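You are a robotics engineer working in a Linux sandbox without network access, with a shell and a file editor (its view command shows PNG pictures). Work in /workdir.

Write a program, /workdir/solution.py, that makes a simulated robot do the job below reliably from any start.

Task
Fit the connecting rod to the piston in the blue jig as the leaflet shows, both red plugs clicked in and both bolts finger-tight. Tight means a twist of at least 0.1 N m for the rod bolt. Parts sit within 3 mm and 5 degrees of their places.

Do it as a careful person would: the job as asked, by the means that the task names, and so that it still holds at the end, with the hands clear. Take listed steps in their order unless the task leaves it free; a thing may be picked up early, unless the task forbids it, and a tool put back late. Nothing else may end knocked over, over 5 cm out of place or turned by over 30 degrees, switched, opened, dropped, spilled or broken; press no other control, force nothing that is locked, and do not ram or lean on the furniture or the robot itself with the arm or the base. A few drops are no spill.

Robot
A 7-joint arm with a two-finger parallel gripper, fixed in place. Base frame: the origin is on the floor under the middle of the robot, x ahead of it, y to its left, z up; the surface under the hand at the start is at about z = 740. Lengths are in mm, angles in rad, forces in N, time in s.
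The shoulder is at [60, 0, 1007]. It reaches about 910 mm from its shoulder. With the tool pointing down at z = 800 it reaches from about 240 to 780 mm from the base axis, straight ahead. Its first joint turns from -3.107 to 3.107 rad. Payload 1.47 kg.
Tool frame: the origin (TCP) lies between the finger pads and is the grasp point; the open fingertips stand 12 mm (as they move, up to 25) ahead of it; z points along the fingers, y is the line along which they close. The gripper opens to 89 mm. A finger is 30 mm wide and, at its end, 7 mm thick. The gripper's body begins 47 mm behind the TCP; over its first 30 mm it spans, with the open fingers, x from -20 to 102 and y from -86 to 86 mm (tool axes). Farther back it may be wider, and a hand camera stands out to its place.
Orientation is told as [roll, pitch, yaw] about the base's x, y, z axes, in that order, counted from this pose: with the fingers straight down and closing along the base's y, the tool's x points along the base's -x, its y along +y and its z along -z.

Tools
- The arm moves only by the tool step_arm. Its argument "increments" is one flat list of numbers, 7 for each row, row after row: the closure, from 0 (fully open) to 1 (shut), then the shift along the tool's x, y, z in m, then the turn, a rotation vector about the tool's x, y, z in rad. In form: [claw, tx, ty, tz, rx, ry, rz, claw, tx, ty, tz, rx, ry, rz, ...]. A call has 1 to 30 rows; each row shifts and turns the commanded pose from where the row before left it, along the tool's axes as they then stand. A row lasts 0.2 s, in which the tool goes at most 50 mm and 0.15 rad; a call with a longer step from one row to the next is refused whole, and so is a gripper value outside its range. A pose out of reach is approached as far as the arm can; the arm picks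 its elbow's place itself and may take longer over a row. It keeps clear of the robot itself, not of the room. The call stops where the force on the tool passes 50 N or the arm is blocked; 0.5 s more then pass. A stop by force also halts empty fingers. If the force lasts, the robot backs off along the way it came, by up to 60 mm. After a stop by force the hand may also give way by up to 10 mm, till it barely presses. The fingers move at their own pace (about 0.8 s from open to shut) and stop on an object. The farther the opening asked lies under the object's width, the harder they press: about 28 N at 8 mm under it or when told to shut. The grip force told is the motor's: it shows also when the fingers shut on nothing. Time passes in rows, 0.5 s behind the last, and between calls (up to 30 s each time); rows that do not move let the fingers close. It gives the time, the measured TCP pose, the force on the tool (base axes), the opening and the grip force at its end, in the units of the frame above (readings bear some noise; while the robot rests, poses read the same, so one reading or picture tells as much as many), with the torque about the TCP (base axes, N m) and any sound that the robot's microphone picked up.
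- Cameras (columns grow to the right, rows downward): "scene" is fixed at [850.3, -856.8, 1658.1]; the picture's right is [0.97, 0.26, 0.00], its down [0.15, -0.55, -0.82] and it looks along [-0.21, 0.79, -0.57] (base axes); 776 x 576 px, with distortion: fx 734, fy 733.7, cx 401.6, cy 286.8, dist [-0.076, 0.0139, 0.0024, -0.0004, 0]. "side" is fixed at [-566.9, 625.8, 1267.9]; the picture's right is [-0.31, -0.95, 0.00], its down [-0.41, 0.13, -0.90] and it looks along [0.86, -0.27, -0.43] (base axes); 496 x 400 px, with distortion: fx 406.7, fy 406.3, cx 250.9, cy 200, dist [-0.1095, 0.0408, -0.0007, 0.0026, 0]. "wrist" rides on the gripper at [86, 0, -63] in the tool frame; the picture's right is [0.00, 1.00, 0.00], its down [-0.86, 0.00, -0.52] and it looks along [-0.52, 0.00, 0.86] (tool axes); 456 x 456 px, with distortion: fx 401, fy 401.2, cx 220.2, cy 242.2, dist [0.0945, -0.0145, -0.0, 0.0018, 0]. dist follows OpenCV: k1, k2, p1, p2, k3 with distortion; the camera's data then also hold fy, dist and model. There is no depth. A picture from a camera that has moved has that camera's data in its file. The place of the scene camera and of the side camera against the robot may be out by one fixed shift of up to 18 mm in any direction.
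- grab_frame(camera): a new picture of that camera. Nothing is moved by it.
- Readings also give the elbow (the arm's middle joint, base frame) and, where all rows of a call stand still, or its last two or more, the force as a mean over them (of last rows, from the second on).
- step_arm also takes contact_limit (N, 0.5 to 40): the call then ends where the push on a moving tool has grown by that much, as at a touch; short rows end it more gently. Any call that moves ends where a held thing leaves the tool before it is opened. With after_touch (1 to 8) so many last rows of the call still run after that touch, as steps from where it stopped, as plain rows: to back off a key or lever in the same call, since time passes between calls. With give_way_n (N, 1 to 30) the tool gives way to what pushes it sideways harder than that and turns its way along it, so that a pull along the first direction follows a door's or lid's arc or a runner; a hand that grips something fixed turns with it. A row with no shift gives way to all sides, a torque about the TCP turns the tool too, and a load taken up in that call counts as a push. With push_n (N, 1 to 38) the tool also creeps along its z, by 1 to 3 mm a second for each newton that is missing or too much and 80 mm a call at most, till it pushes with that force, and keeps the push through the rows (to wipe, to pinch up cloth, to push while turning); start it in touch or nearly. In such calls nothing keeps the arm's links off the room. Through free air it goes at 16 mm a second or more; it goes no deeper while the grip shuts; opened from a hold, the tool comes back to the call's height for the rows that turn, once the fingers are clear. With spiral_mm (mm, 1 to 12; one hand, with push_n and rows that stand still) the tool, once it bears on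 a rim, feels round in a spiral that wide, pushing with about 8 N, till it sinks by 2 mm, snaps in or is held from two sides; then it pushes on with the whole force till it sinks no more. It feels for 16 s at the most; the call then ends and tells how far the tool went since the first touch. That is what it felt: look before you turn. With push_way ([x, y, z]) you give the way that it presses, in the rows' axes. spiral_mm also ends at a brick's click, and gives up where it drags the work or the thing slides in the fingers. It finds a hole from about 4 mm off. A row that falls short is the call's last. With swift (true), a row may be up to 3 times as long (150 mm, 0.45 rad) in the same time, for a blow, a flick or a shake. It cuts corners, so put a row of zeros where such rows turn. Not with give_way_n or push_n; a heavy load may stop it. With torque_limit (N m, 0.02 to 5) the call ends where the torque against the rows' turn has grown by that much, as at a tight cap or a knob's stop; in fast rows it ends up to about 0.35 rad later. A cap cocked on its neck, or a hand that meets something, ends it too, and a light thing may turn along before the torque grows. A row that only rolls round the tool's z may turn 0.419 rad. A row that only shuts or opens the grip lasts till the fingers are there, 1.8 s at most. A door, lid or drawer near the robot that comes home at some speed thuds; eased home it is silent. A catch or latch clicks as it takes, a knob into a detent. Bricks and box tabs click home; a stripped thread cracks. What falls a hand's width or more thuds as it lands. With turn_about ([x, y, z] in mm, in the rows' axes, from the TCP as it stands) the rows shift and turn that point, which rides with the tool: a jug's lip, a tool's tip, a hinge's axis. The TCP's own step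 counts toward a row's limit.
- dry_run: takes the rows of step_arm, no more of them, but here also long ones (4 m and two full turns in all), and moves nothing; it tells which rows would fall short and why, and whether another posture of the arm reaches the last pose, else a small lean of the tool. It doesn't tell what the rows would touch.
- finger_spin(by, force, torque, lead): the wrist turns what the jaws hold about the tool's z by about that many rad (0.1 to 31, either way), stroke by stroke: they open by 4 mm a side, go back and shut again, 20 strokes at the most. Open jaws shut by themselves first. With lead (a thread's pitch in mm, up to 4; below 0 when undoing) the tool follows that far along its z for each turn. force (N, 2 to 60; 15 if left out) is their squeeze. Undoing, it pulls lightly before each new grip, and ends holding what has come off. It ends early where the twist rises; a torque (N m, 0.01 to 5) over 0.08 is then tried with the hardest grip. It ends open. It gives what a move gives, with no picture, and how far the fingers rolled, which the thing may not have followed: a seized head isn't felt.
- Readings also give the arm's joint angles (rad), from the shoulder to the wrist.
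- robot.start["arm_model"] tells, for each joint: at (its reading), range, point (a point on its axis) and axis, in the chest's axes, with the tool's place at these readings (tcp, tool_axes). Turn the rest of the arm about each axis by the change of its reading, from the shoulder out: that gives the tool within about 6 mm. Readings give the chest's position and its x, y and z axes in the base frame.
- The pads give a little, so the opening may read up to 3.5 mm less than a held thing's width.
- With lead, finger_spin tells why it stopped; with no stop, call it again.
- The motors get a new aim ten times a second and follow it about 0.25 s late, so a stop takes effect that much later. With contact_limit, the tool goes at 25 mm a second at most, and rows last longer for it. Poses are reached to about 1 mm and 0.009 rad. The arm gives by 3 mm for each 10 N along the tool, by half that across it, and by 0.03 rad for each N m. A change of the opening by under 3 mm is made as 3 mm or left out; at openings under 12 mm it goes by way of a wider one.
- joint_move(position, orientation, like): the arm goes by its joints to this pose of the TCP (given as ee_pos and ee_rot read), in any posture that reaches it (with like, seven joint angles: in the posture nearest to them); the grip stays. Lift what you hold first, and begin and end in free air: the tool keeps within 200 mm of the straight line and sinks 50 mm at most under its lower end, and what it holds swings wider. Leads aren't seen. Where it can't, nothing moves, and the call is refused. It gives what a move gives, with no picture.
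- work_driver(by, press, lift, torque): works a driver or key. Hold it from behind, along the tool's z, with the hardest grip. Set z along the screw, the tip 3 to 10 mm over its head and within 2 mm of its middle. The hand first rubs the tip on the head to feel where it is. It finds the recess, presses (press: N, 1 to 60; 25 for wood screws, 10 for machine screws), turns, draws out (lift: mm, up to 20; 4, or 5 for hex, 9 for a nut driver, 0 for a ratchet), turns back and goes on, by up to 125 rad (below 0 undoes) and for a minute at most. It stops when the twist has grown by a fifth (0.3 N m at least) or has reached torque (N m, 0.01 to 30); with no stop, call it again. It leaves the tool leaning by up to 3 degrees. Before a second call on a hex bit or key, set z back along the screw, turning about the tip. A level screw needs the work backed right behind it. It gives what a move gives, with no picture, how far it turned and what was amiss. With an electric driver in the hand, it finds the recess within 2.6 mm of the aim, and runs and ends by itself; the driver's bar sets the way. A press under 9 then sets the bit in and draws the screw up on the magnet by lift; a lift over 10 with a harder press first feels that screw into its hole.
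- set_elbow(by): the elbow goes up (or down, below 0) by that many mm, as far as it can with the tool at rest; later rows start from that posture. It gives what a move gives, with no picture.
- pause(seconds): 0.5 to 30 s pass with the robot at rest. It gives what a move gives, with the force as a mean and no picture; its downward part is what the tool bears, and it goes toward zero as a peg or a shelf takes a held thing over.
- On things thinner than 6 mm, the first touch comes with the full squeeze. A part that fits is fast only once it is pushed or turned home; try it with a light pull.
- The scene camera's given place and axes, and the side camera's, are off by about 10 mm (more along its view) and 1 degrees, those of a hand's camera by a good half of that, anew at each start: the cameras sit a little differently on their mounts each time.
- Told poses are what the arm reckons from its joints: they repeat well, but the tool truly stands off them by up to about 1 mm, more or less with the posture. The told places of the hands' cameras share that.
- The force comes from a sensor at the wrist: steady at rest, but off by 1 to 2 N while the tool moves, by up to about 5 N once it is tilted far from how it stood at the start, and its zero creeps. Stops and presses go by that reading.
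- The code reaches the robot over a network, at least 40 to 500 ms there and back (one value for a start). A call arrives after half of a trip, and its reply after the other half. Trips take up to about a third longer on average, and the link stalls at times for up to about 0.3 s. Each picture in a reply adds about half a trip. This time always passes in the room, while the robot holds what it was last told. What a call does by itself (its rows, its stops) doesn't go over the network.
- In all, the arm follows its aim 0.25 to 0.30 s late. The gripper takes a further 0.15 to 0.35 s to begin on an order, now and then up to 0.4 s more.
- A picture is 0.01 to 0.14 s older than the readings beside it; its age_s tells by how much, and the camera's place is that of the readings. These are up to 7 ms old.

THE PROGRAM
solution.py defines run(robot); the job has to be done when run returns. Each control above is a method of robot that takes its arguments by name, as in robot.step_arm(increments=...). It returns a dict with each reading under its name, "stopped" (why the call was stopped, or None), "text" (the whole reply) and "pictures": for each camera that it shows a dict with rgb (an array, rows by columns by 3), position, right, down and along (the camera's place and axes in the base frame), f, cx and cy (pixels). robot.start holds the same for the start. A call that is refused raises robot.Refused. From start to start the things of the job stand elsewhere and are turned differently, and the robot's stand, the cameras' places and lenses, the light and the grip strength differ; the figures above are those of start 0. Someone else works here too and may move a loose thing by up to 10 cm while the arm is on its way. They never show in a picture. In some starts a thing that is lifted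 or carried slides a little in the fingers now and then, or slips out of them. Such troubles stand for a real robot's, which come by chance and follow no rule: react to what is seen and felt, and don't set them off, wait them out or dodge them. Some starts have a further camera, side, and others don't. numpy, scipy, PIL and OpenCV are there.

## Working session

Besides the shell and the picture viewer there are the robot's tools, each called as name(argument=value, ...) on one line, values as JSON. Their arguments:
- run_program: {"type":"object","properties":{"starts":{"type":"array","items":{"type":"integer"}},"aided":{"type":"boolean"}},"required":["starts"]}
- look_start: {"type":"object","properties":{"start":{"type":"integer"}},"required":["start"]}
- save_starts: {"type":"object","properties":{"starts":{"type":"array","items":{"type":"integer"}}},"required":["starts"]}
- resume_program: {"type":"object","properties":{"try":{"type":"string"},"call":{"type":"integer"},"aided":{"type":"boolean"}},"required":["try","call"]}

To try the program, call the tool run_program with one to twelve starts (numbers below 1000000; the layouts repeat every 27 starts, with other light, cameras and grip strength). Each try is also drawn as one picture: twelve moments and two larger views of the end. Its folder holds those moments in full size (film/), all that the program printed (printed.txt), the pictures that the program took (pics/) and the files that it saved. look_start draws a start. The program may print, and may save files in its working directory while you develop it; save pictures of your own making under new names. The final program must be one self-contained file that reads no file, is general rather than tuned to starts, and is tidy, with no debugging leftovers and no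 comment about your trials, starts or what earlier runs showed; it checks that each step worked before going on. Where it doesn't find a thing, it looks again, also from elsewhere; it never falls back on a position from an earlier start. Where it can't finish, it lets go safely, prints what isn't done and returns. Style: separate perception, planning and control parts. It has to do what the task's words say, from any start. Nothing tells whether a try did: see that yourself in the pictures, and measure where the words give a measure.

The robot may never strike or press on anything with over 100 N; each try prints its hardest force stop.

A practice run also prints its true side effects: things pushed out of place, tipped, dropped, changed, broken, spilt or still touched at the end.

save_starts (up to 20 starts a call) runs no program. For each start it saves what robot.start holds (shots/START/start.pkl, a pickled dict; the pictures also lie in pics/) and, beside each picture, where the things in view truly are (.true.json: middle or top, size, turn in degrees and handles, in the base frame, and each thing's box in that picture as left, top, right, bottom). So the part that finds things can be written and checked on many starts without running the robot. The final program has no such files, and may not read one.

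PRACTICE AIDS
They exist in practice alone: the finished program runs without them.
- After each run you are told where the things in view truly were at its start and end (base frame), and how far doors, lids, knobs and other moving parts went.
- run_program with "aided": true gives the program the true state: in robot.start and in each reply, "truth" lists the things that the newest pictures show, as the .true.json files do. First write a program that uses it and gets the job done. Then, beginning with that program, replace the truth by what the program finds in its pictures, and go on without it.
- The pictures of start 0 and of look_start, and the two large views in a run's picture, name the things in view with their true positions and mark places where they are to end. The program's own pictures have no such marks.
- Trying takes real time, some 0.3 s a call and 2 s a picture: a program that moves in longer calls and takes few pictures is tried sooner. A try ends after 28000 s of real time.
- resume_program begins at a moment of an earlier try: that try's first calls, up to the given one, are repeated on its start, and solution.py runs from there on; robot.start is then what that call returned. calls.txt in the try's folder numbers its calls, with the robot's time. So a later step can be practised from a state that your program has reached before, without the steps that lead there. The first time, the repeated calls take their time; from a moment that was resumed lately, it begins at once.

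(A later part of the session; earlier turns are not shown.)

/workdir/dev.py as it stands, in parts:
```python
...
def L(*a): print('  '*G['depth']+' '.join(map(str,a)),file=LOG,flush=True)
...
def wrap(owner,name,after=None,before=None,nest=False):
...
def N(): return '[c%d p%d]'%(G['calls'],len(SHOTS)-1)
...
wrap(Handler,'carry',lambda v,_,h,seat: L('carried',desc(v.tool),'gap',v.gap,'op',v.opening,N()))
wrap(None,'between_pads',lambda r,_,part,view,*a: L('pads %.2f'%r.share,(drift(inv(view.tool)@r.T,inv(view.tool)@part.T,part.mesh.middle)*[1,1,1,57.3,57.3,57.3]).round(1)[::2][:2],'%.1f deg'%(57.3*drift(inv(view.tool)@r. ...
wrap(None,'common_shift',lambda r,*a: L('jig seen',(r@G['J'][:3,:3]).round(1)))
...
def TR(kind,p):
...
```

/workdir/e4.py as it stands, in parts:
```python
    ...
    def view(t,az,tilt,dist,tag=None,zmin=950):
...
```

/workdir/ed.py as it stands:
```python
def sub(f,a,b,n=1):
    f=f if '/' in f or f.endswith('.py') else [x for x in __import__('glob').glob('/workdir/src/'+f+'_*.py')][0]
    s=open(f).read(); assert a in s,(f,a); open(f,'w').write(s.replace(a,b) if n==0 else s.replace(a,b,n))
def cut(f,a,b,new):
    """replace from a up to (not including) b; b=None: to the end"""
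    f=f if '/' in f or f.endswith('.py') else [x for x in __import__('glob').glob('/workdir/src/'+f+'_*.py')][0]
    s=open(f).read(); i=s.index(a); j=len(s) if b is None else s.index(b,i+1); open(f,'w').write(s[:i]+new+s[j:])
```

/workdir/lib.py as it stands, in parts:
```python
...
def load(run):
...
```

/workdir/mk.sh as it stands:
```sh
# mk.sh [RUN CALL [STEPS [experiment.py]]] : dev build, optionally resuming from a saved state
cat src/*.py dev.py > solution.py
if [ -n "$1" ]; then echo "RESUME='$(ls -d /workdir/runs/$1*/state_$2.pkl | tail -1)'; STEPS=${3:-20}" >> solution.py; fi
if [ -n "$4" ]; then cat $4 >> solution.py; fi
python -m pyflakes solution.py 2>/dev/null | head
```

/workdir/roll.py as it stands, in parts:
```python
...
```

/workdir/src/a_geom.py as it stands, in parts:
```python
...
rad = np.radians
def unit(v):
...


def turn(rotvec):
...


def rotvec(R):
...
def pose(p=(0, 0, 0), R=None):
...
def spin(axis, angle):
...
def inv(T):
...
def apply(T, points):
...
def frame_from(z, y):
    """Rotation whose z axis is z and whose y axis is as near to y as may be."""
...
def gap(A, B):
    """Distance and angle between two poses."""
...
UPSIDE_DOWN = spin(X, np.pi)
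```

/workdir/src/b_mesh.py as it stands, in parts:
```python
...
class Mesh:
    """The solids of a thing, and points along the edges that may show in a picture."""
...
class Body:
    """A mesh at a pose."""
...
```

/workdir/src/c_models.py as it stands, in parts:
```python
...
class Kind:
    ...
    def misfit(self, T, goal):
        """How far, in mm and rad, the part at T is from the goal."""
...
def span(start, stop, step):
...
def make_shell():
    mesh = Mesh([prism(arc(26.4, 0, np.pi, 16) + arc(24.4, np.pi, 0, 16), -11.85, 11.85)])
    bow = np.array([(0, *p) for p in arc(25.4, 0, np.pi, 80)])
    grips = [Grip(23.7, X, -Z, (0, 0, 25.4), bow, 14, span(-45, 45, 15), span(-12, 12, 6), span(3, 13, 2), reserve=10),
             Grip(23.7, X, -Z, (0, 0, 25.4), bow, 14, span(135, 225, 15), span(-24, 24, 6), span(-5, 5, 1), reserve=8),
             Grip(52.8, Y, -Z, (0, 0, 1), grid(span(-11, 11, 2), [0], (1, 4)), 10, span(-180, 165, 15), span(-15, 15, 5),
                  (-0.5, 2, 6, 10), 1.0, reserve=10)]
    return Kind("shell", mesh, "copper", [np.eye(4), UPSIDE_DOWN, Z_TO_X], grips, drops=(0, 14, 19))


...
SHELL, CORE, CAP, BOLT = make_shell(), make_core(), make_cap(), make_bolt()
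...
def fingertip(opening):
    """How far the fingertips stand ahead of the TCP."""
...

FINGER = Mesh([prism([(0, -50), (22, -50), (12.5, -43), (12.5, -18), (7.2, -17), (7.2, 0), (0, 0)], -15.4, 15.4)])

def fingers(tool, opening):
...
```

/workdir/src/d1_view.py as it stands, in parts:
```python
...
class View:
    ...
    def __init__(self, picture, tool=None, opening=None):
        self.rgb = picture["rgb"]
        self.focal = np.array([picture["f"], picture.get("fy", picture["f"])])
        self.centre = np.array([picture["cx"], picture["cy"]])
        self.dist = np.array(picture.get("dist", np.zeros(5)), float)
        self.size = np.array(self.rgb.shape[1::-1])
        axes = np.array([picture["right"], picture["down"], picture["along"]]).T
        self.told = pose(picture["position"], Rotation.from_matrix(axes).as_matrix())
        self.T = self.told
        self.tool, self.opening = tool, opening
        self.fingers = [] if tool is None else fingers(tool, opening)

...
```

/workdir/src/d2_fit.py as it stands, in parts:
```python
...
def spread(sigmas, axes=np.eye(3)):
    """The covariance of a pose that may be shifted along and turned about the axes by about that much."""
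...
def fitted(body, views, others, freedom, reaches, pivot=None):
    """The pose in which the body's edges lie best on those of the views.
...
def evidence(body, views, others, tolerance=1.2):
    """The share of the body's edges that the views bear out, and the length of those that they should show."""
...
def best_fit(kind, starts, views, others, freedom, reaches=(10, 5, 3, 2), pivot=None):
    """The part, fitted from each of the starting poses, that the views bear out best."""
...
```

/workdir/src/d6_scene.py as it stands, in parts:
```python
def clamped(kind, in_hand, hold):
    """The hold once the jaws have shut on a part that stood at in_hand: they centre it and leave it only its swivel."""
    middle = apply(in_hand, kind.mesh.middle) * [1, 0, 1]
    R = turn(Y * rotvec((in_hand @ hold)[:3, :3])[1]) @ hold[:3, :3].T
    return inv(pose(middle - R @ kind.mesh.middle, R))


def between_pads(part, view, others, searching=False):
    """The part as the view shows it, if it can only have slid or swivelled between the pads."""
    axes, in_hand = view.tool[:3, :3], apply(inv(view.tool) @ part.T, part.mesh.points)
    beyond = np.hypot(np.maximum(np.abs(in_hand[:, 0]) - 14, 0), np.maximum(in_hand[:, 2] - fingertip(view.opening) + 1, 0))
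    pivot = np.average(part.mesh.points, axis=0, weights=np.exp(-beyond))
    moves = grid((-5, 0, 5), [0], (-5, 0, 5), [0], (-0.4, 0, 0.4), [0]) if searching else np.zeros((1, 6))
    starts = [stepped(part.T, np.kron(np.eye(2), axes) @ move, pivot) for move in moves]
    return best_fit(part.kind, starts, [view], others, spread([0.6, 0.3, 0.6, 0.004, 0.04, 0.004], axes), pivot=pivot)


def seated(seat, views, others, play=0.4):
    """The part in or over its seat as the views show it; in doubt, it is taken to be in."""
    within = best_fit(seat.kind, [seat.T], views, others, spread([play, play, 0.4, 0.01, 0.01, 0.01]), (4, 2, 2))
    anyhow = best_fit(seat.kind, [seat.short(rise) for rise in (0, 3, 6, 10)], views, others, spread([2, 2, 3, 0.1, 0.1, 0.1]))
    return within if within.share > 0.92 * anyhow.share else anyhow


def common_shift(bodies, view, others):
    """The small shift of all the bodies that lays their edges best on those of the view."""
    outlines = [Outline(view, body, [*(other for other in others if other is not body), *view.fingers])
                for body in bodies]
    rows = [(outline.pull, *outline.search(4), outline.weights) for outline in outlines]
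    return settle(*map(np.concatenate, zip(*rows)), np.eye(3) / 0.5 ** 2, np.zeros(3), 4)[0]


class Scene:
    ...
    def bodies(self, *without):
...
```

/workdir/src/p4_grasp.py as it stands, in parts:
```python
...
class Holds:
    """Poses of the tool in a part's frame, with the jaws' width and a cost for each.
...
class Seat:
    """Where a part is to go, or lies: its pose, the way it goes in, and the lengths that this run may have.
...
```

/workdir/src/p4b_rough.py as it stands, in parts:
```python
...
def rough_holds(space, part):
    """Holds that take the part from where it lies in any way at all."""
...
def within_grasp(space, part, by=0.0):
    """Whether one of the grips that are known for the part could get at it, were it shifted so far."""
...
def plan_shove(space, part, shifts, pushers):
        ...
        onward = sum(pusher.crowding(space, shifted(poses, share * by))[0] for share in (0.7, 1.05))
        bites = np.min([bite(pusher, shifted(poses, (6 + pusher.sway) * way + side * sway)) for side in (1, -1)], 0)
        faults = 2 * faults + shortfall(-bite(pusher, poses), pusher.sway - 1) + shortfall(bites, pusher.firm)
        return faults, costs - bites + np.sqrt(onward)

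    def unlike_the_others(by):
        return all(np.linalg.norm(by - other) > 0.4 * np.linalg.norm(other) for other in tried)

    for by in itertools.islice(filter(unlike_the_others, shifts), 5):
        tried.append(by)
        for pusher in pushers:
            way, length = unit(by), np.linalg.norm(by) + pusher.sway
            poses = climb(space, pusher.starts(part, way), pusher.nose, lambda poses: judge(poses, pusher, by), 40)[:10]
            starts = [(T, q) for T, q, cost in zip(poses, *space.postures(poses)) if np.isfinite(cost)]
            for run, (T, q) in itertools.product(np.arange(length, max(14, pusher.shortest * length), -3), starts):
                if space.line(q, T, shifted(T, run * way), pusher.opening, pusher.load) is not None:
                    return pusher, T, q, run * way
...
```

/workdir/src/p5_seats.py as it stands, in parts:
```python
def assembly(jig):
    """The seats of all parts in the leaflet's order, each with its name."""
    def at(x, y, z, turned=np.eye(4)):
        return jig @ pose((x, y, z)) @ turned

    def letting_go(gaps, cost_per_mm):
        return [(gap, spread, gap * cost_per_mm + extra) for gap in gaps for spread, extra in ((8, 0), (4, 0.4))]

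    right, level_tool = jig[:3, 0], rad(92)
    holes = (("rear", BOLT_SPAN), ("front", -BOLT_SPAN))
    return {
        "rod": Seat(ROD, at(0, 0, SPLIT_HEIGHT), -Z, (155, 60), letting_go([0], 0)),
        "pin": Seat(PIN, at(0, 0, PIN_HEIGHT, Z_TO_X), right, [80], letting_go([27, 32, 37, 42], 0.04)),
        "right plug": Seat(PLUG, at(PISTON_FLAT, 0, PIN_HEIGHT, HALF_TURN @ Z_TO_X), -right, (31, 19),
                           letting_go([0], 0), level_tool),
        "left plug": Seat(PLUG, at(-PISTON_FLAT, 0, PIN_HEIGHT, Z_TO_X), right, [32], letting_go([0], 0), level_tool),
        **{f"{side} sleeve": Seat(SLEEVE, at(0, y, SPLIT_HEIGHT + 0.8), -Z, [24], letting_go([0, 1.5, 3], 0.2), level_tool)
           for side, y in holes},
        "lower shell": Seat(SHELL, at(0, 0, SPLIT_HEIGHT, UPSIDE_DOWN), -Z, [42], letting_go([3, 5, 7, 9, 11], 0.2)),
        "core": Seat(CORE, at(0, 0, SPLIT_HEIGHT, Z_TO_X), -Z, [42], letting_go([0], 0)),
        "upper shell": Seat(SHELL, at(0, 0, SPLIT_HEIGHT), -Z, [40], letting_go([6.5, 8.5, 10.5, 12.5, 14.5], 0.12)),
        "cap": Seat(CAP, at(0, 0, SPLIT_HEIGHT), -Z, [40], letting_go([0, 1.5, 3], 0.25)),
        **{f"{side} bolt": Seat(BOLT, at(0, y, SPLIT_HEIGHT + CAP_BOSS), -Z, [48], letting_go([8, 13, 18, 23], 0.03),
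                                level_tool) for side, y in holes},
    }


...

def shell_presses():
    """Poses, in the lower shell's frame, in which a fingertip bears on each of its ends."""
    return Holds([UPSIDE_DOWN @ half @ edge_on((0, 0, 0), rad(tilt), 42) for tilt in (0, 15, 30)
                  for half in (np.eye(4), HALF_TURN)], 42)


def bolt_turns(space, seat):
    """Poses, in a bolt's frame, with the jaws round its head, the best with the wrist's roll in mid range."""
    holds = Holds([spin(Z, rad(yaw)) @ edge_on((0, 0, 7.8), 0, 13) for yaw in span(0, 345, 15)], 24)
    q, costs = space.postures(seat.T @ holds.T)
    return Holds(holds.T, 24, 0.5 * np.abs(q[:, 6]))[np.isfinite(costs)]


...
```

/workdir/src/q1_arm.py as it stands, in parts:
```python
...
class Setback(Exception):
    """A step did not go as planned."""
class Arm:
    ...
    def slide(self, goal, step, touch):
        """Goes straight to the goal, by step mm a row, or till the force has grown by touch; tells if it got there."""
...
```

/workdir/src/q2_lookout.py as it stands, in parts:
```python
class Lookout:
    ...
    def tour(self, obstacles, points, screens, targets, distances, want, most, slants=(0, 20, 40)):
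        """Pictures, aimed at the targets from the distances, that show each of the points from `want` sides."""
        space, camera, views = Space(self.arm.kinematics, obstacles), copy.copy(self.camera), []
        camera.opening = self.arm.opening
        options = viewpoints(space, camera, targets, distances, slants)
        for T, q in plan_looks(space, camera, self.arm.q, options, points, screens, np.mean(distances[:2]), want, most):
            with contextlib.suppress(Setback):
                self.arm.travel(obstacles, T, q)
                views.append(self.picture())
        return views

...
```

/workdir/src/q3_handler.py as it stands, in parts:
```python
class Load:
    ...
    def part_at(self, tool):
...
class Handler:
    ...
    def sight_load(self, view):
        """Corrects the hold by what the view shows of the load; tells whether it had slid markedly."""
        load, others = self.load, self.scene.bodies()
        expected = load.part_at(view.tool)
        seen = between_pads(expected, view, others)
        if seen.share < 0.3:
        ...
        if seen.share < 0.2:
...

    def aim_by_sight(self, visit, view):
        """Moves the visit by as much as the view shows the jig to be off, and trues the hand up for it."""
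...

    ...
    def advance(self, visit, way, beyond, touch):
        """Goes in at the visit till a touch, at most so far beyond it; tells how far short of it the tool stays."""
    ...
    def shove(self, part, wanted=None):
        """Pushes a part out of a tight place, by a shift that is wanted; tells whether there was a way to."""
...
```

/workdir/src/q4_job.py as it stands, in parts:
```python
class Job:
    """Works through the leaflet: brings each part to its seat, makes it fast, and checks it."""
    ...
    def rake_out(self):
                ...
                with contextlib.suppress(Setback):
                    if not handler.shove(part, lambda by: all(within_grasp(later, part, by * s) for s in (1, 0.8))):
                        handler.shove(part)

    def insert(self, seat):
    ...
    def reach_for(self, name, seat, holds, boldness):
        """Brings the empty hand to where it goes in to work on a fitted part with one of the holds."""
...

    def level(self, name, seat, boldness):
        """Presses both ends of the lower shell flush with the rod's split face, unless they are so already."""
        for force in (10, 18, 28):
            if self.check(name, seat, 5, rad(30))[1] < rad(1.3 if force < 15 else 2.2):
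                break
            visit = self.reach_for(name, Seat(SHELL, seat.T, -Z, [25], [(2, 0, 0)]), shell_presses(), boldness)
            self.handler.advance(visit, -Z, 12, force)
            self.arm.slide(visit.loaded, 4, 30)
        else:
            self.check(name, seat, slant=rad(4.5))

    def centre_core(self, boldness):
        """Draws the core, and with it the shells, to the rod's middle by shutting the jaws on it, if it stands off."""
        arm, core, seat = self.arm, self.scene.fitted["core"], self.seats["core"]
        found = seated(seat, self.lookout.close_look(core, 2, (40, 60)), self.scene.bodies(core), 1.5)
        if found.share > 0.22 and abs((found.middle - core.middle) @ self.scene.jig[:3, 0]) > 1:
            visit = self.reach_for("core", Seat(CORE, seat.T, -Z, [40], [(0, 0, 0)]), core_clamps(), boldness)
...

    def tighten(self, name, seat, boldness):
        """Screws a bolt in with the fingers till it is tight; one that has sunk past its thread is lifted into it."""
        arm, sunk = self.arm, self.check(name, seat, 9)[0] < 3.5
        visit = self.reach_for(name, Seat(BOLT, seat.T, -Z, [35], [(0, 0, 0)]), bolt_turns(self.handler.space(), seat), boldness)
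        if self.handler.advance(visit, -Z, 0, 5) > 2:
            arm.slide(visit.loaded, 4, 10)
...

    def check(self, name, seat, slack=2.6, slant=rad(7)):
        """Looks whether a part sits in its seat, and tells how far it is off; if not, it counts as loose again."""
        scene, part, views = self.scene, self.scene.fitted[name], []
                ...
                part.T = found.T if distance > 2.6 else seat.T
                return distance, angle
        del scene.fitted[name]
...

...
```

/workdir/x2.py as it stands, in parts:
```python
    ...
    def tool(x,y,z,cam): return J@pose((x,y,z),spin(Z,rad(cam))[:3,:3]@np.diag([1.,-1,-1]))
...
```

View /workdir/v/a.png

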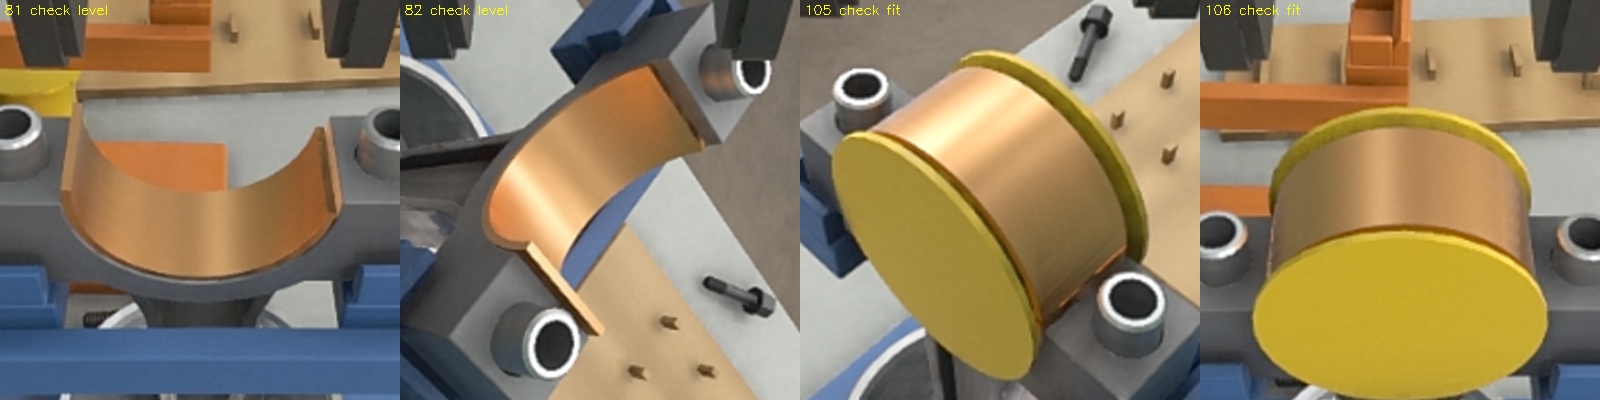

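```bash
cd /workdir && cp -r src old/src_045
cat > /tmp/e.py <<'E'
from ed import *
sub('d1',"self.fingers = [] if tool is None else fingers(tool, opening)","self.fingers = [] if tool is None else fingers(tool, max(opening - PAD_GIVE, 0))")
sub('c',"FINGER = Mesh(","PAD_GIVE = 2.6\nFINGER = Mesh(")
sub('d6','def seated(','''def in_hand(part, view, others):
    """The held part as the view shows it: off its place only across the line of sight, unless it has clearly slid."""
    axes = frame_from(unit(part.middle - view.position), view.tool[:3, 1])
    plain = best_fit(part.kind, [part.T], [view], others, spread([2, 0.3, 0.05, 0.002, 0.002, 0.002], axes))
    slid = between_pads(part, view, others)
    if slid.share < 0.3:
        wider = between_pads(part, view, others, True)
        slid = wider if wider.share > max(slid.share + 0.1, 0.38) else slid
    seen = slid if slid.share > 1.14 * plain.share else plain
    return seen if seen.share > 0.2 else part


def seated(''')
sub('d6','def common_shift(','''def shell_roll(seat, views, others):
    """How far a shell stands turned about the bore's axis."""
    freedom = spread([1.5, 0.4, 0.4, 0.04, 0.004, 0.01], seat.T[:3, :3])
    starts = [Body(SHELL.mesh, seat.T @ spin(X, rad(roll))) for roll in span(-21, 21, 3)]
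    fits = [Body(SHELL.mesh, fitted(start, views, others, freedom, (3, 2, 2), np.zeros(3))) for start in starts]
    best = max(fits, key=lambda fit: evidence(fit, views, others, 0.8)[0])
    return rotvec((inv(seat.T) @ best.T)[:3, :3])[0]


def common_shift(''')
sub('d6','in_hand = view.tool[:3, :3], apply(inv(view.tool) @ part.T, part.mesh.points)','local = view.tool[:3, :3], apply(inv(view.tool) @ part.T, part.mesh.points)')
sub('d6','np.abs(in_hand[:, 0]) - 14, 0), np.maximum(in_hand[:, 2]','np.abs(local[:, 0]) - 14, 0), np.maximum(local[:, 2]')
cut('d6','def clamped(','def between_pads','''def clamped(kind, local, hold):
    """The hold once the jaws have shut on a part that stood at local: they centre it and leave it only its swivel."""
    middle = apply(local, kind.mesh.middle) * [1, 0, 1]
    R = turn(Y * rotvec((local @ hold)[:3, :3])[1]) @ hold[:3, :3].T
    return inv(pose(middle - R @ kind.mesh.middle, R))


''')
cut('q3','        load, others = self.load, self.scene.bodies()','    def aim_by_sight','''        expected = self.load.part_at(view.tool)
        seen = in_hand(expected, view, self.scene.bodies())
        self.load.hold = inv(seen.T) @ view.tool
        distance, angle = seen.kind.misfit(seen.T, expected.T)
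        return distance > 1.2 or angle > rad(2.5)

''')
cut('p5','def shell_presses','def bolt_turns','''def shell_presses(side, tilt):
    """Poses, in the lower shell's frame, in which the fingertips straddle a sleeve and bear on the shell's end there."""
    turns = [frame_from((0, side * math.sin(tilt), -math.cos(tilt)), across) for across in (X, -X)]
    return Holds([UPSIDE_DOWN @ pose(side * 27 * Y - R[:, 2] * fingertip(16.5), R) for R in turns], 16.5)


''')
sub('p5','letting_go([3, 5, 7, 9, 11], 0.2))','letting_go([3, 5, 7, 9, 11], 0.2) + letting_go([14], 0.4))')
sub('p5','letting_go([6.5, 8.5, 10.5, 12.5, 14.5], 0.12))','letting_go([6.5, 8.5, 10.5, 12.5], 0.12) + letting_go([14, 15.5, 17.5], 0.25))')
sub('c','span(3, 13, 2), reserve=10)','span(3, 13, 2), reserve=8)')
cut('q4','    def level(','    def centre_core','''    def level(self, name, seat, boldness):
        """Presses the higher end of the lower shell flush with the rod's split face, till it lies level."""
        for allowed in (1, 1.5, 2, 2.5):
            views = self.check(name, seat, 5, rad(30))
            roll = shell_roll(seat, views, self.scene.bodies(self.scene.fitted[name]))
            if abs(roll) < rad(allowed):
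                return
            self.press_end(name, seat, np.sign(roll), rad(8), 10, boldness)
        raise Setback("it does not lie level")

    def press_end(self, name, seat, side, tilt, force, boldness):
        visit = self.reach_for(name, Seat(SHELL, seat.T, -Z, [25], [(2, 0, 0)]), shell_presses(side, tilt), boldness)
        self.handler.advance(visit, -Z, 8, force)
        self.arm.slide(visit.loaded, 4, 30)

''')
sub('q4','''        arm, sunk = self.arm, self.check(name, seat, 9)[0] < 3.5
''','''        self.check(name, seat, 9)
        arm, sunk = self.arm, gap(self.scene.fitted[name].T, seat.T)[0] < 3.5
''')
sub('q4','"""Looks whether a part sits in its seat, and tells how far it is off; if not, it counts as loose again."""','"""Looks whether a part sits in its seat, and gives the views; if it does not, it counts as loose again."""')
sub('q4','return distance, angle','return views')
sub('/workdir/src/p4b_rough.py','shifts), 5):','shifts), 3):')
sub('dev.py',"wrap(None,'between_pads',","wrap(None,'shell_roll',lambda r,_,seat,*a: L('ROLL %.1f'%math.degrees(r),TR(SHELL,apply(seat.T,SHELL.mesh.middle)),'%.0fs'%G['dt'],N()))\nwrap(None,'in_hand',")
E
python /tmp/e.py && sed -n 1,12p src/q4_job.py >/dev/null; grep -n "def frame_from" -A8 src/a_geom.py; grep -n "def within_grasp" -A16 src/p4b_rough.py; grep -n "def rough_holds" -A32 src/p4b_rough.py
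```

```text
75:def frame_from(z, y):
76-    """Rotation whose z axis is z and whose y axis is as near to y as may be."""
77-    z = unit(z)
78-    y = unit(y - z * np.dot(y, z))
79-    return np.column_stack([np.cross(y, z), y, z])
80-
81-
82-def heading(v):
83-    return math.atan2(v[1], v[0])
137:def within_grasp(space, part, by=0.0):
138-    """Whether one of the grips that are known for the part could get at it, were it shifted so far."""
139-    return np.isfinite(Station(space, Seat(part.kind, shifted(upright(part), by)), holds_of(part.kind)).least).any()
140-
141-
142-class Fingertips:
143-    """Pushes with the fingers; half of a push is of use too."""
144-
145-    load, nose, shortest, firm, sway = None, NOSE, 0.0, 2.3, 3
146-
147-    def __init__(self, opening):
148-        self.opening, self.bodies = opening, fingers(np.eye(4), opening)
149-
150-    def starts(self, part, way):
151-        return random_tools(part.middle - 10 * way, self.nose, [15, 3 + 0.6 * self.opening, 8], 10000)
152-
153-    def crowding(self, space, poses):
99:def rough_holds(space, part):
100-    """Holds that take the part from where it lies in any way at all."""
101-    beside = Space(space.kinematics, [*space.bodies, part])
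102-
103-    def judge(poses):
104-        faults, costs, widths, openings = pinch(space, part, poses)
105-        (f1, c1), (f2, c2) = crowding(beside, poses, openings), crowding(space, poses, widths, False)
106-        return faults + f1 + f2, costs + c1 + c2 + 1.2 * (1 + poses[:, 2, 2])
107-
108-    poses = climb(space, random_tools(part.middle, NOSE, [15, 38, 5]), NOSE, judge)
109-    if not len(poses):
110-        return ()
111-    _, costs, _, openings = pinch(space, part, poses)
112-    return Holds(inv(part.T) @ poses, openings - 4, costs, np.arange(len(poses)))
113-
114-
115-def roomier_shifts(space, part):
116-    """Level shifts, the best first, along which the part can slide to where it is easier to take."""
117-    kind, holds = part.kind, holds_of(part.kind)
118-    tools = (upright(part) @ kind.alike @ holds.T[:, None]).reshape(-1, 4, 4)
119-    tools = DICE.permutation(tools[(tools[:, 2, 2] < -0.4) & (tools[:, 2, 3] > part.middle[2])])[:4000]
120-    tools = tools[np.isfinite(space.postures(tools)[1])]
121-    hand, skin, opening = bulk(24.0), load_of(kind, np.eye(4)), float(np.median(holds.width)) + 5
122-
123-    def ease(by):
124-        there = shifted(tools, by)
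125-        rooms = [3 * space.of_blades(there, opening, 5), *(balls.clearance(there, space.bodies, 15) for balls in hand)]
126-        return np.mean(np.sort(np.min(rooms, axis=0))[-5:])
127-
128-    found, now = [], ease(0 * Z) if len(tools) else np.inf
129-    for bearing, length in grid(span(0, 345, 15), (15, 30, 55, 90, 125)):
130-        by = length * level(rad(bearing))
131-        path = shifted(np.tile(part.T, (16, 1, 1)), np.linspace(by / 16, 1.1 * by, 16) + 2 * Z)
```

```bash
cd /workdir && cat > /tmp/e.py <<'E'
from ed import *
sub('q4','''                    if not handler.shove(part, lambda by: all(within_grasp(later, part, by * s) for s in (1, 0.8))):
                        handler.shove(part)
''','''                    freed = handler.shove(part, lambda by: all(within_grasp(later, part, by * s) for s in (1, 0.8)))
                    if not freed and not rough_holds(later, part):
                        handler.shove(part)
''')
E
python /tmp/e.py; cat > x4.py <<'E'
def exp_level(self,name,seat,b):
    def m():
        views=self.check(name,seat,5,rad(30)); return shell_roll(seat,views,self.scene.bodies(self.scene.fitted[name]))
    m()
    for side,tilt,force in [(1,0,10),(-1,30,10),(-1,8,10),(1,30,10),(-1,8,10),(1,8,10),(-1,40,10),(1,8,5),(1,15,10),(1,40,5),(-1,0,5),(-1,8,18),(1,8,18)]:
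        L('PRESS',side,tilt,force)
        try: self.press_end(name,seat,side,rad(tilt),force,0); m()
        except Setback: G['fails']=0
Job.level=exp_level
E
sh mk.sh 045_start18 315 1 x4.py; ls runs | grep 045_start18; head -c 600 runs/045_start18*/calls.txt | head -3; grep -n "^31[4-6]\b" runs/045_start18*/calls.txt | cut -c1-100
```

```text
045_start18
1 3.6 s joint_move
2 5.4 s step_arm
3 5.5 s grab_frame
314:314 677.9 s step_arm
315:315 678.0 s grab_frame
316:316 680.0 s joint_move
```

resume_program(try="045_start18", call=315, aided=true)

```text
start 18: the program ran to its end; ended at 1017 s after 197 calls; force stops 0; side effects: none; picture: runs/046_start18/film.png
truly, at the start (base frame, mm): connecting rod middle [402.0, 508.0, 831.0], turned -39.0 degrees; rod bearing cap middle [635.0, 239.0, 757.0], turned -102.0 degrees; bare piston middle [266.0, 563.0, 790.0], turned -45.0 degrees; gudgeon pin middle [159.0, 472.0, 753.0], turned -12.0 degrees; bearing shell middle [476.0, 307.0, 756.0], turned -26.0 degrees; bearing shell middle [563.0, 310.0, 753.0], turned -27.0 degrees; yellow transit core middle [619.0, 385.0, 768.0], turned 159.0 degrees; dowel sleeve middle [352.0, 638.0, 748.0], turned 166.0 degrees; dowel sleeve middle [105.0, 807.0, 756.0], turned -125.0 degrees; red pin plug middle [111.0, 703.0, 767.0], turned 130.0 degrees; red pin plug middle [391.0, 312.0, 767.0], turned 128.0 degrees; rod bolt middle [35.0, 757.0, 751.0], turned -125.0 degrees; rod bolt middle [84.0, 670.0, 755.0], turned 26.0 degrees; narrow parts board middle [457.0, 373.0, 753.0], turned -45.0 degrees
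truly, at the end (base frame, mm): connecting rod middle [266.0, 563.0, 859.0], turned -45.0 degrees; rod bearing cap middle [635.0, 239.0, 757.0], turned -102.0 degrees; bare piston middle [266.0, 562.0, 790.0], turned -45.0 degrees; gudgeon pin middle [266.0, 563.0, 801.0], turned 135.0 degrees; bearing shell middle [266.0, 563.0, 923.0], turned -45.0 degrees; bearing shell middle [563.0, 310.0, 753.0], turned -27.0 degrees; yellow transit core middle [619.0, 385.0, 768.0], turned 159.0 degrees; dowel sleeve middle [240.0, 537.0, 937.0], turned 179.0 degrees; dowel sleeve middle [291.0, 589.0, 937.0], turned 115.0 degrees; red pin plug middle [240.0, 589.0, 801.0], turned 45.0 degrees; red pin plug middle [292.0, 536.0, 801.0], turned 45.0 degrees; rod bolt middle [35.0, 757.0, 751.0], turned -126.0 degrees; rod bolt middle [77.0, 683.0, 755.0], turned 17.0 degrees; orange rod stand middle [408.0, 516.0, 816.0], turned -39.0 degrees; narrow parts board middle [457.0, 373.0, 753.0], turned -45.0 degrees
left []
```

```bash
cd /workdir; cut -c1-150 runs/046_start18/log.txt | grep -v "check\|jig seen\|true_up"
```

```text
== lower shell 0.0 [c316 p-1] clock 679 real 661 cpu 1
  confirm True shell [333.9 -31.6  28.8] z[-0.33 -0.11 -0.94] 0.68 by 0.4 mm 0.4 deg [c323 p1]
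  plan ('[334.3 -23.2  37.3] tilt 36 lean -21 cam 98', 'w 23.7 op 37', '') 5s
  picked op 23.6 refit 0.5 mm 0.1 deg [c333 p3]
  carried [ -0.    7.6 215.7] tilt 30 lean 0 cam 90 gap 11 op 31.7 [c336 p3]
  pads 0.50 [-0.1 -0.2] -0.0 deg true [ 1. -0. -0.] tilt 0 p4
  touch 4 [ -0.2   8.1 212.8] F[0.7 0.8 0.6] op 23.6 the force on the tool changed by as much as w to go 10.8 [c340 p4]
  advanced short -3.2 [ -0.2   8.1 212.8] F[0.7 0.8 0.6] op 23.6 the force on the tool changed by as much as w [c340 p4]
  left [  0.2 -15.1 252.5] F[ 0.7  0.8 -0.1] op 31.6  [c342 p4]
  ROLL 8.3 true [-0.  1. -0.] tilt 8 0s [c350 p6]
  PRESS 1 0 10
  advanced short -2.2 [ -0.9  27.2 220.7] F[ 2.2 -2.6 10. ] op 16.8  [c357 p7]
  ROLL 0.5 true [-0. -0. -0.] tilt 0 0s [c365 p9]
  PRESS -1 30 10
  !!! the hand cannot get at it [c365 p9]
  PRESS -1 8 10
  advanced short -2.8 [ -0.  -22.  220.1] F[ 1.5 -0.9  5.9] op 16.8  [c371 p10]
  ROLL 0.8 true [-0. -0. -0.] tilt 1 0s [c379 p12]
  PRESS 1 30 10
  advanced short -3.2 [ -0.4  14.5 217.3] F[ 2.3 -1.8  6.8] op 16.8  [c385 p13]
  ROLL -2.6 true [ 0. -1. -0.] tilt 2 0s [c394 p15]
  PRESS -1 8 10
  advanced short -2.4 [ -0.3 -22.9 220.3] F[ 1.5 -1.   5.8] op 16.8  [c400 p16]
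  ROLL 0.1 true [-0. -0. -0.] tilt 0 0s [c408 p18]
  PRESS 1 8 10
  advanced short -2.0 [  0.1  22.6 220.4] F[ 1.9 -2.   6.9] op 16.8  [c413 p19]
  ROLL -0.4 true [-0. -0. -0.] tilt 0 0s [c422 p21]
  PRESS -1 40 10
  !!! the hand cannot get at it [c422 p21]
  PRESS 1 8 5
  touch 5 [ -0.2  22.7 220.5] F[1.1 0.1 0.9] op 16.8 the force on the tool changed by as much as w to go 6.1 [c429 p22]
  advanced short -1.9 [ -0.2  22.7 220.5] F[1.1 0.1 0.9] op 16.8 the force on the tool changed by as much as w [c429 p22]
  ROLL -0.3 true [-0. -0. -0.] tilt 0 0s [c438 p24]
  PRESS 1 15 10
  advanced short -1.8 [ -0.   20.6 219.9] F[ 2.3 -2.2  6.6] op 16.8  [c444 p25]
  ROLL -1.0 true [-0. -0. -0.] tilt 1 0s [c453 p27]
  PRESS 1 40 5
  touch 5 [  0.2  11.2 215.3] F[1.1 0.3 0.5] op 16.8 the force on the tool changed by as much as w to go 5.2 [c458 p28]
  advanced short -2.8 [  0.2  11.2 215.3] F[1.1 0.3 0.5] op 16.8 the force on the tool changed by as much as w [c458 p28]
  ROLL -3.8 true [-0. -2. -0.] tilt 4 0s [c467 p30]
  PRESS -1 0 5
  touch 5 [ -0.6 -27.1 220.7] F[1.1 0.3 0.9] op 16.8 the force on the tool changed by as much as w to go 5.5 [c472 p31]
  advanced short -2.6 [ -0.6 -27.1 220.7] F[1.1 0.3 0.9] op 16.8 the force on the tool changed by as much as w [c472 p31]
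  ROLL -0.5 true [-0. -0. -0.] tilt 0 0s [c481 p33]
  PRESS -1 8 18
  advanced short -2.4 [ -0.4 -22.6 220.2] F[ 1.8 -1.2  7.1] op 16.8  [c487 p34]
  ROLL 0.0 true [-0. -0. -0.] tilt 0 0s [c495 p36]
  PRESS 1 8 18
  advanced short -2.4 [  0.2  22.3 220.1] F[ 1.9 -2.   6.7] op 16.8  [c501 p37]
  ROLL -0.5 true [-0. -0. -0.] tilt 0 0s [c510 p39]
FINAL pin [0 0 0]/3; lower shell [0 0 0]/0;
end [c511 p39] clock 1017 real 990 cpu 20
```

```bash
cd /workdir
cat > /tmp/e.py <<'E'
from ed import *
cut('p5','def shell_presses','def bolt_turns','''def shell_presses(side):
    """Poses, in the lower shell's frame, in which the fingertips straddle a sleeve and bear on the shell's end there.

    The better ones lean a little, as the ends of a level shell lie just under the split face.
    """
    turns = [frame_from((0, side * lean, -1), across) for lean in (0.14, 0) for across in (X, -X)]
    return Holds([UPSIDE_DOWN @ pose(side * 27 * Y - R[:, 2] * fingertip(16.5), R) for R in turns], 16.5, (0, 0, 2, 2))


''')
cut('q4','    def level(','    def centre_core','''    def level(self, name, seat, boldness):
        """Presses the higher end of the lower shell flush with the rod's split face, till it lies level."""
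        for allowed in (1, 1.5, 2, 2.5):
            views = self.check(name, seat, 5, rad(30))
            roll = shell_roll(seat, views, self.scene.bodies(self.scene.fitted[name]))
            if abs(roll) < rad(allowed):
                return
            visit = self.reach_for(name, Seat(SHELL, seat.T, -Z, [25], [(2, 0, 0)]), shell_presses(np.sign(roll)), boldness)
            self.handler.advance(visit, -Z, 8, 10)
            self.arm.slide(visit.loaded, 4, 30)
        raise Setback("it does not lie level")

''')
E
python /tmp/e.py; sh mk.sh 045_start18 315 20
```

```text
(no output)
```

resume_program(try="045_start18", call=315, aided=true)

```text
start 18: the program ran to its end; ended at 1333 s after 339 calls; force stops 0; side effects: none; picture: runs/047_start18/film.png
truly, at the start (base frame, mm): connecting rod middle [402.0, 508.0, 831.0], turned -39.0 degrees; rod bearing cap middle [635.0, 239.0, 757.0], turned -102.0 degrees; bare piston middle [266.0, 563.0, 790.0], turned -45.0 degrees; gudgeon pin middle [159.0, 472.0, 753.0], turned -12.0 degrees; bearing shell middle [476.0, 307.0, 756.0], turned -26.0 degrees; bearing shell middle [563.0, 310.0, 753.0], turned -27.0 degrees; yellow transit core middle [619.0, 385.0, 768.0], turned 159.0 degrees; dowel sleeve middle [352.0, 638.0, 748.0], turned 166.0 degrees; dowel sleeve middle [105.0, 807.0, 756.0], turned -125.0 degrees; red pin plug middle [111.0, 703.0, 767.0], turned 130.0 degrees; red pin plug middle [391.0, 312.0, 767.0], turned 128.0 degrees; rod bolt middle [35.0, 757.0, 751.0], turned -125.0 degrees; rod bolt middle [84.0, 670.0, 755.0], turned 26.0 degrees; narrow parts board middle [457.0, 373.0, 753.0], turned -45.0 degrees
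truly, at the end (base frame, mm): connecting rod middle [266.0, 563.0, 859.0], turned -46.0 degrees; rod bearing cap middle [266.0, 563.0, 953.0], turned -46.0 degrees; bare piston middle [266.0, 562.0, 790.0], turned -45.0 degrees; bearing shell middle [266.0, 563.0, 923.0], turned -46.0 degrees; bearing shell middle [267.0, 563.0, 949.0], turned -45.0 degrees; yellow transit core middle [266.0, 563.0, 935.0], turned -46.0 degrees; red pin plug middle [240.0, 589.0, 801.0], turned 45.0 degrees; red pin plug middle [292.0, 536.0, 801.0], turned 45.0 degrees; rod bolt middle [292.0, 588.0, 947.0], turned 153.0 degrees; rod bolt middle [240.0, 538.0, 947.0], turned 72.0 degrees; orange rod stand middle [408.0, 516.0, 816.0], turned -39.0 degrees; narrow parts board middle [457.0, 373.0, 753.0], turned -45.0 degrees
left []
```

```bash
cd /workdir && cut -c1-150 runs/047_start18/log.txt | grep -v "jig seen\|true_up\|stroke\|confirm\|left \|touch"; python roll.py 047
```

```text
== lower shell 0.0 [c316 p-1] clock 679 real 3 cpu 1
  plan ('[333.9 -22.9  36.5] tilt 36 lean -21 cam 98', 'w 23.7 op 37', '') 5s
  picked op 23.6 refit 0.6 mm 0.0 deg [c334 p3]
  carried [ -0.    8.2 214.7] tilt 30 lean 0 cam 90 gap 11 op 31.7 [c337 p3]
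  pads 0.53 [-0.3 -0.4] -0.0 deg true [-1. -1. -0.] tilt 0 p4
  advanced short -2.4 [ -0.1   8.2 212.8] F[0.1 1.1 0.6] op 23.6 the force on the tool changed by as much as w [c341 p4]
  check 0.56 [ 0.2  0.3 -0.4] r[6.2 0.1 0. ] true [-1. -1.  0.] tilt 7 [c351 p6]
  ROLL 6.2 true [-0.  1. -0.] tilt 7 0s [c351 p6]
  advanced short -2.1 [  0.3  22.5 220.4] F[ 1.8 -2.1  6.6] op 16.8  [c359 p7]
  check 0.60 [ 0.2 -0.  -0.5] r[-0.2 -0.  -0.2] true [-1. -0.  0.] tilt 0 [c368 p9]
  ROLL -0.2 true [-0. -0. -0.] tilt 0 0s [c368 p9]
== core 0.0 [c368 p9] clock 779 real 113 cpu 12
  plan ('[380.8 112.5  49.5] tilt 30 lean -0 cam -66', 'w 32.0 op 45', '') 0s
  picked op 32.0 refit 0.9 mm 0.0 deg [c387 p13]
  carried [  0.    0.8 220. ] tilt 0 lean 0 cam 90 gap 0 op 40.0 [c390 p13]
  pads 0.27 [-0.1 -0.2] -0.0 deg true [ 1. -0. -0.] tilt 30 p14
  advanced short -0.7 [  0.4   1.2 219.1] F[ 1.2  0.5 -0.1] op 32.0  [c395 p14]
  check 0.53 [ 0.6  0.2 -0.9] r[-0.  -0.   0.6] true [-0.  0. -1.] tilt 31 [c404 p16]
  check 0.52 [ 0.6  0.5 -0.8] r[-0.  -0.1  0.3] true [-0. -0. -1.] tilt 31 [c411 p18]
== upper shell 0.0 [c411 p18] clock 854 real 178 cpu 15
  plan ('[388.7  31.2  41.8] tilt 0 lean 0 cam 108', 'w 23.7 op 37', '') 0s
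  picked op 23.6 refit 0.6 mm 0.1 deg [c428 p22]
  carried [ -0.    0.1 250.5] tilt 0 lean 0 cam 90 gap 12.5 op 31.7 [c430 p22]
  pads 0.74 [-0.1 -0.2] -0.0 deg true [-0. -0. -1.] tilt 180 p23
  advanced short -0.1 [ -0.3  -0.3 250. ] F[1.3 0.6 0. ] op 23.6  [c435 p23]
  check 0.63 [ 0.4  0.4 -0.2] r[0.4 0.1 0.3] true [-0.  0. -0.] tilt 180 [c444 p25]
== cap 0.0 [c444 p25] clock 911 real 237 cpu 18
  plan ('[490.2  31.6  54. ] tilt 0 lean 0 cam 33', 'w 24.0 op 37', '') 0s
  picked op 24.0 refit 0.3 mm 0.0 deg [c463 p29]
  carried [ -0.    0.1 251.3] tilt 0 lean 0 cam 90 gap 1.5 op 32.0 [c465 p29]
  pads 0.62 [-0.4 -0.2] 0.2 deg true [-0. -0. -0.] tilt 0 p30
  advanced short -1.6 [ -0.2   0.4 249.6] F[ 0.7  0.6 -1.6] op 24.0 the force on the tool changed by as much as w [c469 p30]
  check 0.63 [-0.1  0.2 -0.3] r[-0.1 -0.   0. ] true [-0. -0. -0.] tilt 0 [c478 p32]
  check 0.65 [ 0.8  0.8 -1.5] r[-0.  -0.2  0.2] true [-1. -1. -0.] tilt 31 [c488 p34]
== rear bolt 0.0 [c488 p34] clock 988 real 321 cpu 21
  plan ('[-285.4   -0.3   39.4] tilt 15 lean -14 cam 74', 'w 13.6 op 27', '') 0s
  picked op 14.8 refit 0.4 mm 0.2 deg [c506 p38]
  carried [-14.9  27.9 252.6] tilt 75 lean -0 cam 30 gap 8 op 21.6 [c509 p38]
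  pads 0.53 [0.2 0.4] 0.0 deg true [-1. -0. -0.] tilt 1 p39
  advanced short 0.1 [-15.3  27.7 252.5] F[0.8 0.4 0.3] op 14.8  [c513 p39]
  check 0.49 [-0.3  0.   4.9] r[ 0.   0.3 -0. ] true [ 0. -0. -1.] tilt 0 [c523 p41]
  advanced short -0.6 [ -0.2  36.5 251.5] F[0.7 0.6 0.2] op 24.4  [c530 p42]
  screw True None [  0.5  36.6 251.7] F[0.8 0.6 0.3] op 24.0  [c562 p42]
  check 0.53 [0.4 0.3 0.1] r[ 0.   0.1 -0. ] true [ 0. -1. -1.] tilt 0 [c572 p44]
== front bolt 0.0 [c572 p44] clock 1159 real 614 cpu 26
  plan ('[-202.4  -75.1   38.1] tilt 53 lean 0 cam 120', 'w 13.6 op 27', '') 1s
  picked op 14.8 refit 0.0 mm 0.1 deg [c590 p48]
  carried [-19.1 -41.6 248.9] tilt 30 lean 0 cam -165 gap 8 op 21.6 [c593 p48]
  pads 0.56 [-0.7 -0.7] -0.1 deg true [-0. -0. -0.] tilt 0 p49
  advanced short -0.0 [-19.8 -41.8 248.2] F[1.5 0.5 0.3] op 14.4  [c597 p49]
  check 0.51 [0.3 0.3 5.1] r[-0.3  0.2  0. ] true [-1. -1. -1.] tilt 0 [c605 p51]
  advanced short -0.4 [  0.  -37.1 252.7] F[0.8 0.6 0.3] op 24.4  [c611 p52]
  screw True None [ -1.  -36.8 252.4] F[0.8 0.1 0.4] op 23.2  [c643 p52]
  check 0.55 [-0.6  0.3  0.2] r[-0.1  0.   0. ] true [-1. -0. -1.] tilt 0 [c651 p54]
FINAL pin [0 0 0]/3; lower shell [0 0 0]/1; core [ 0  0 -1]/33; upper shell [ 0  0 -1]/179;
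end [c653 p54] clock 1333 real 923 cpu 31
047_start18 lower 7 0 | core 0 | upper 0 | cap 0 | rear 0 1 | front 1
```

```bash
cd /workdir && sh mk.sh && cp -r src old/src_048
```

```text
(no output)
```

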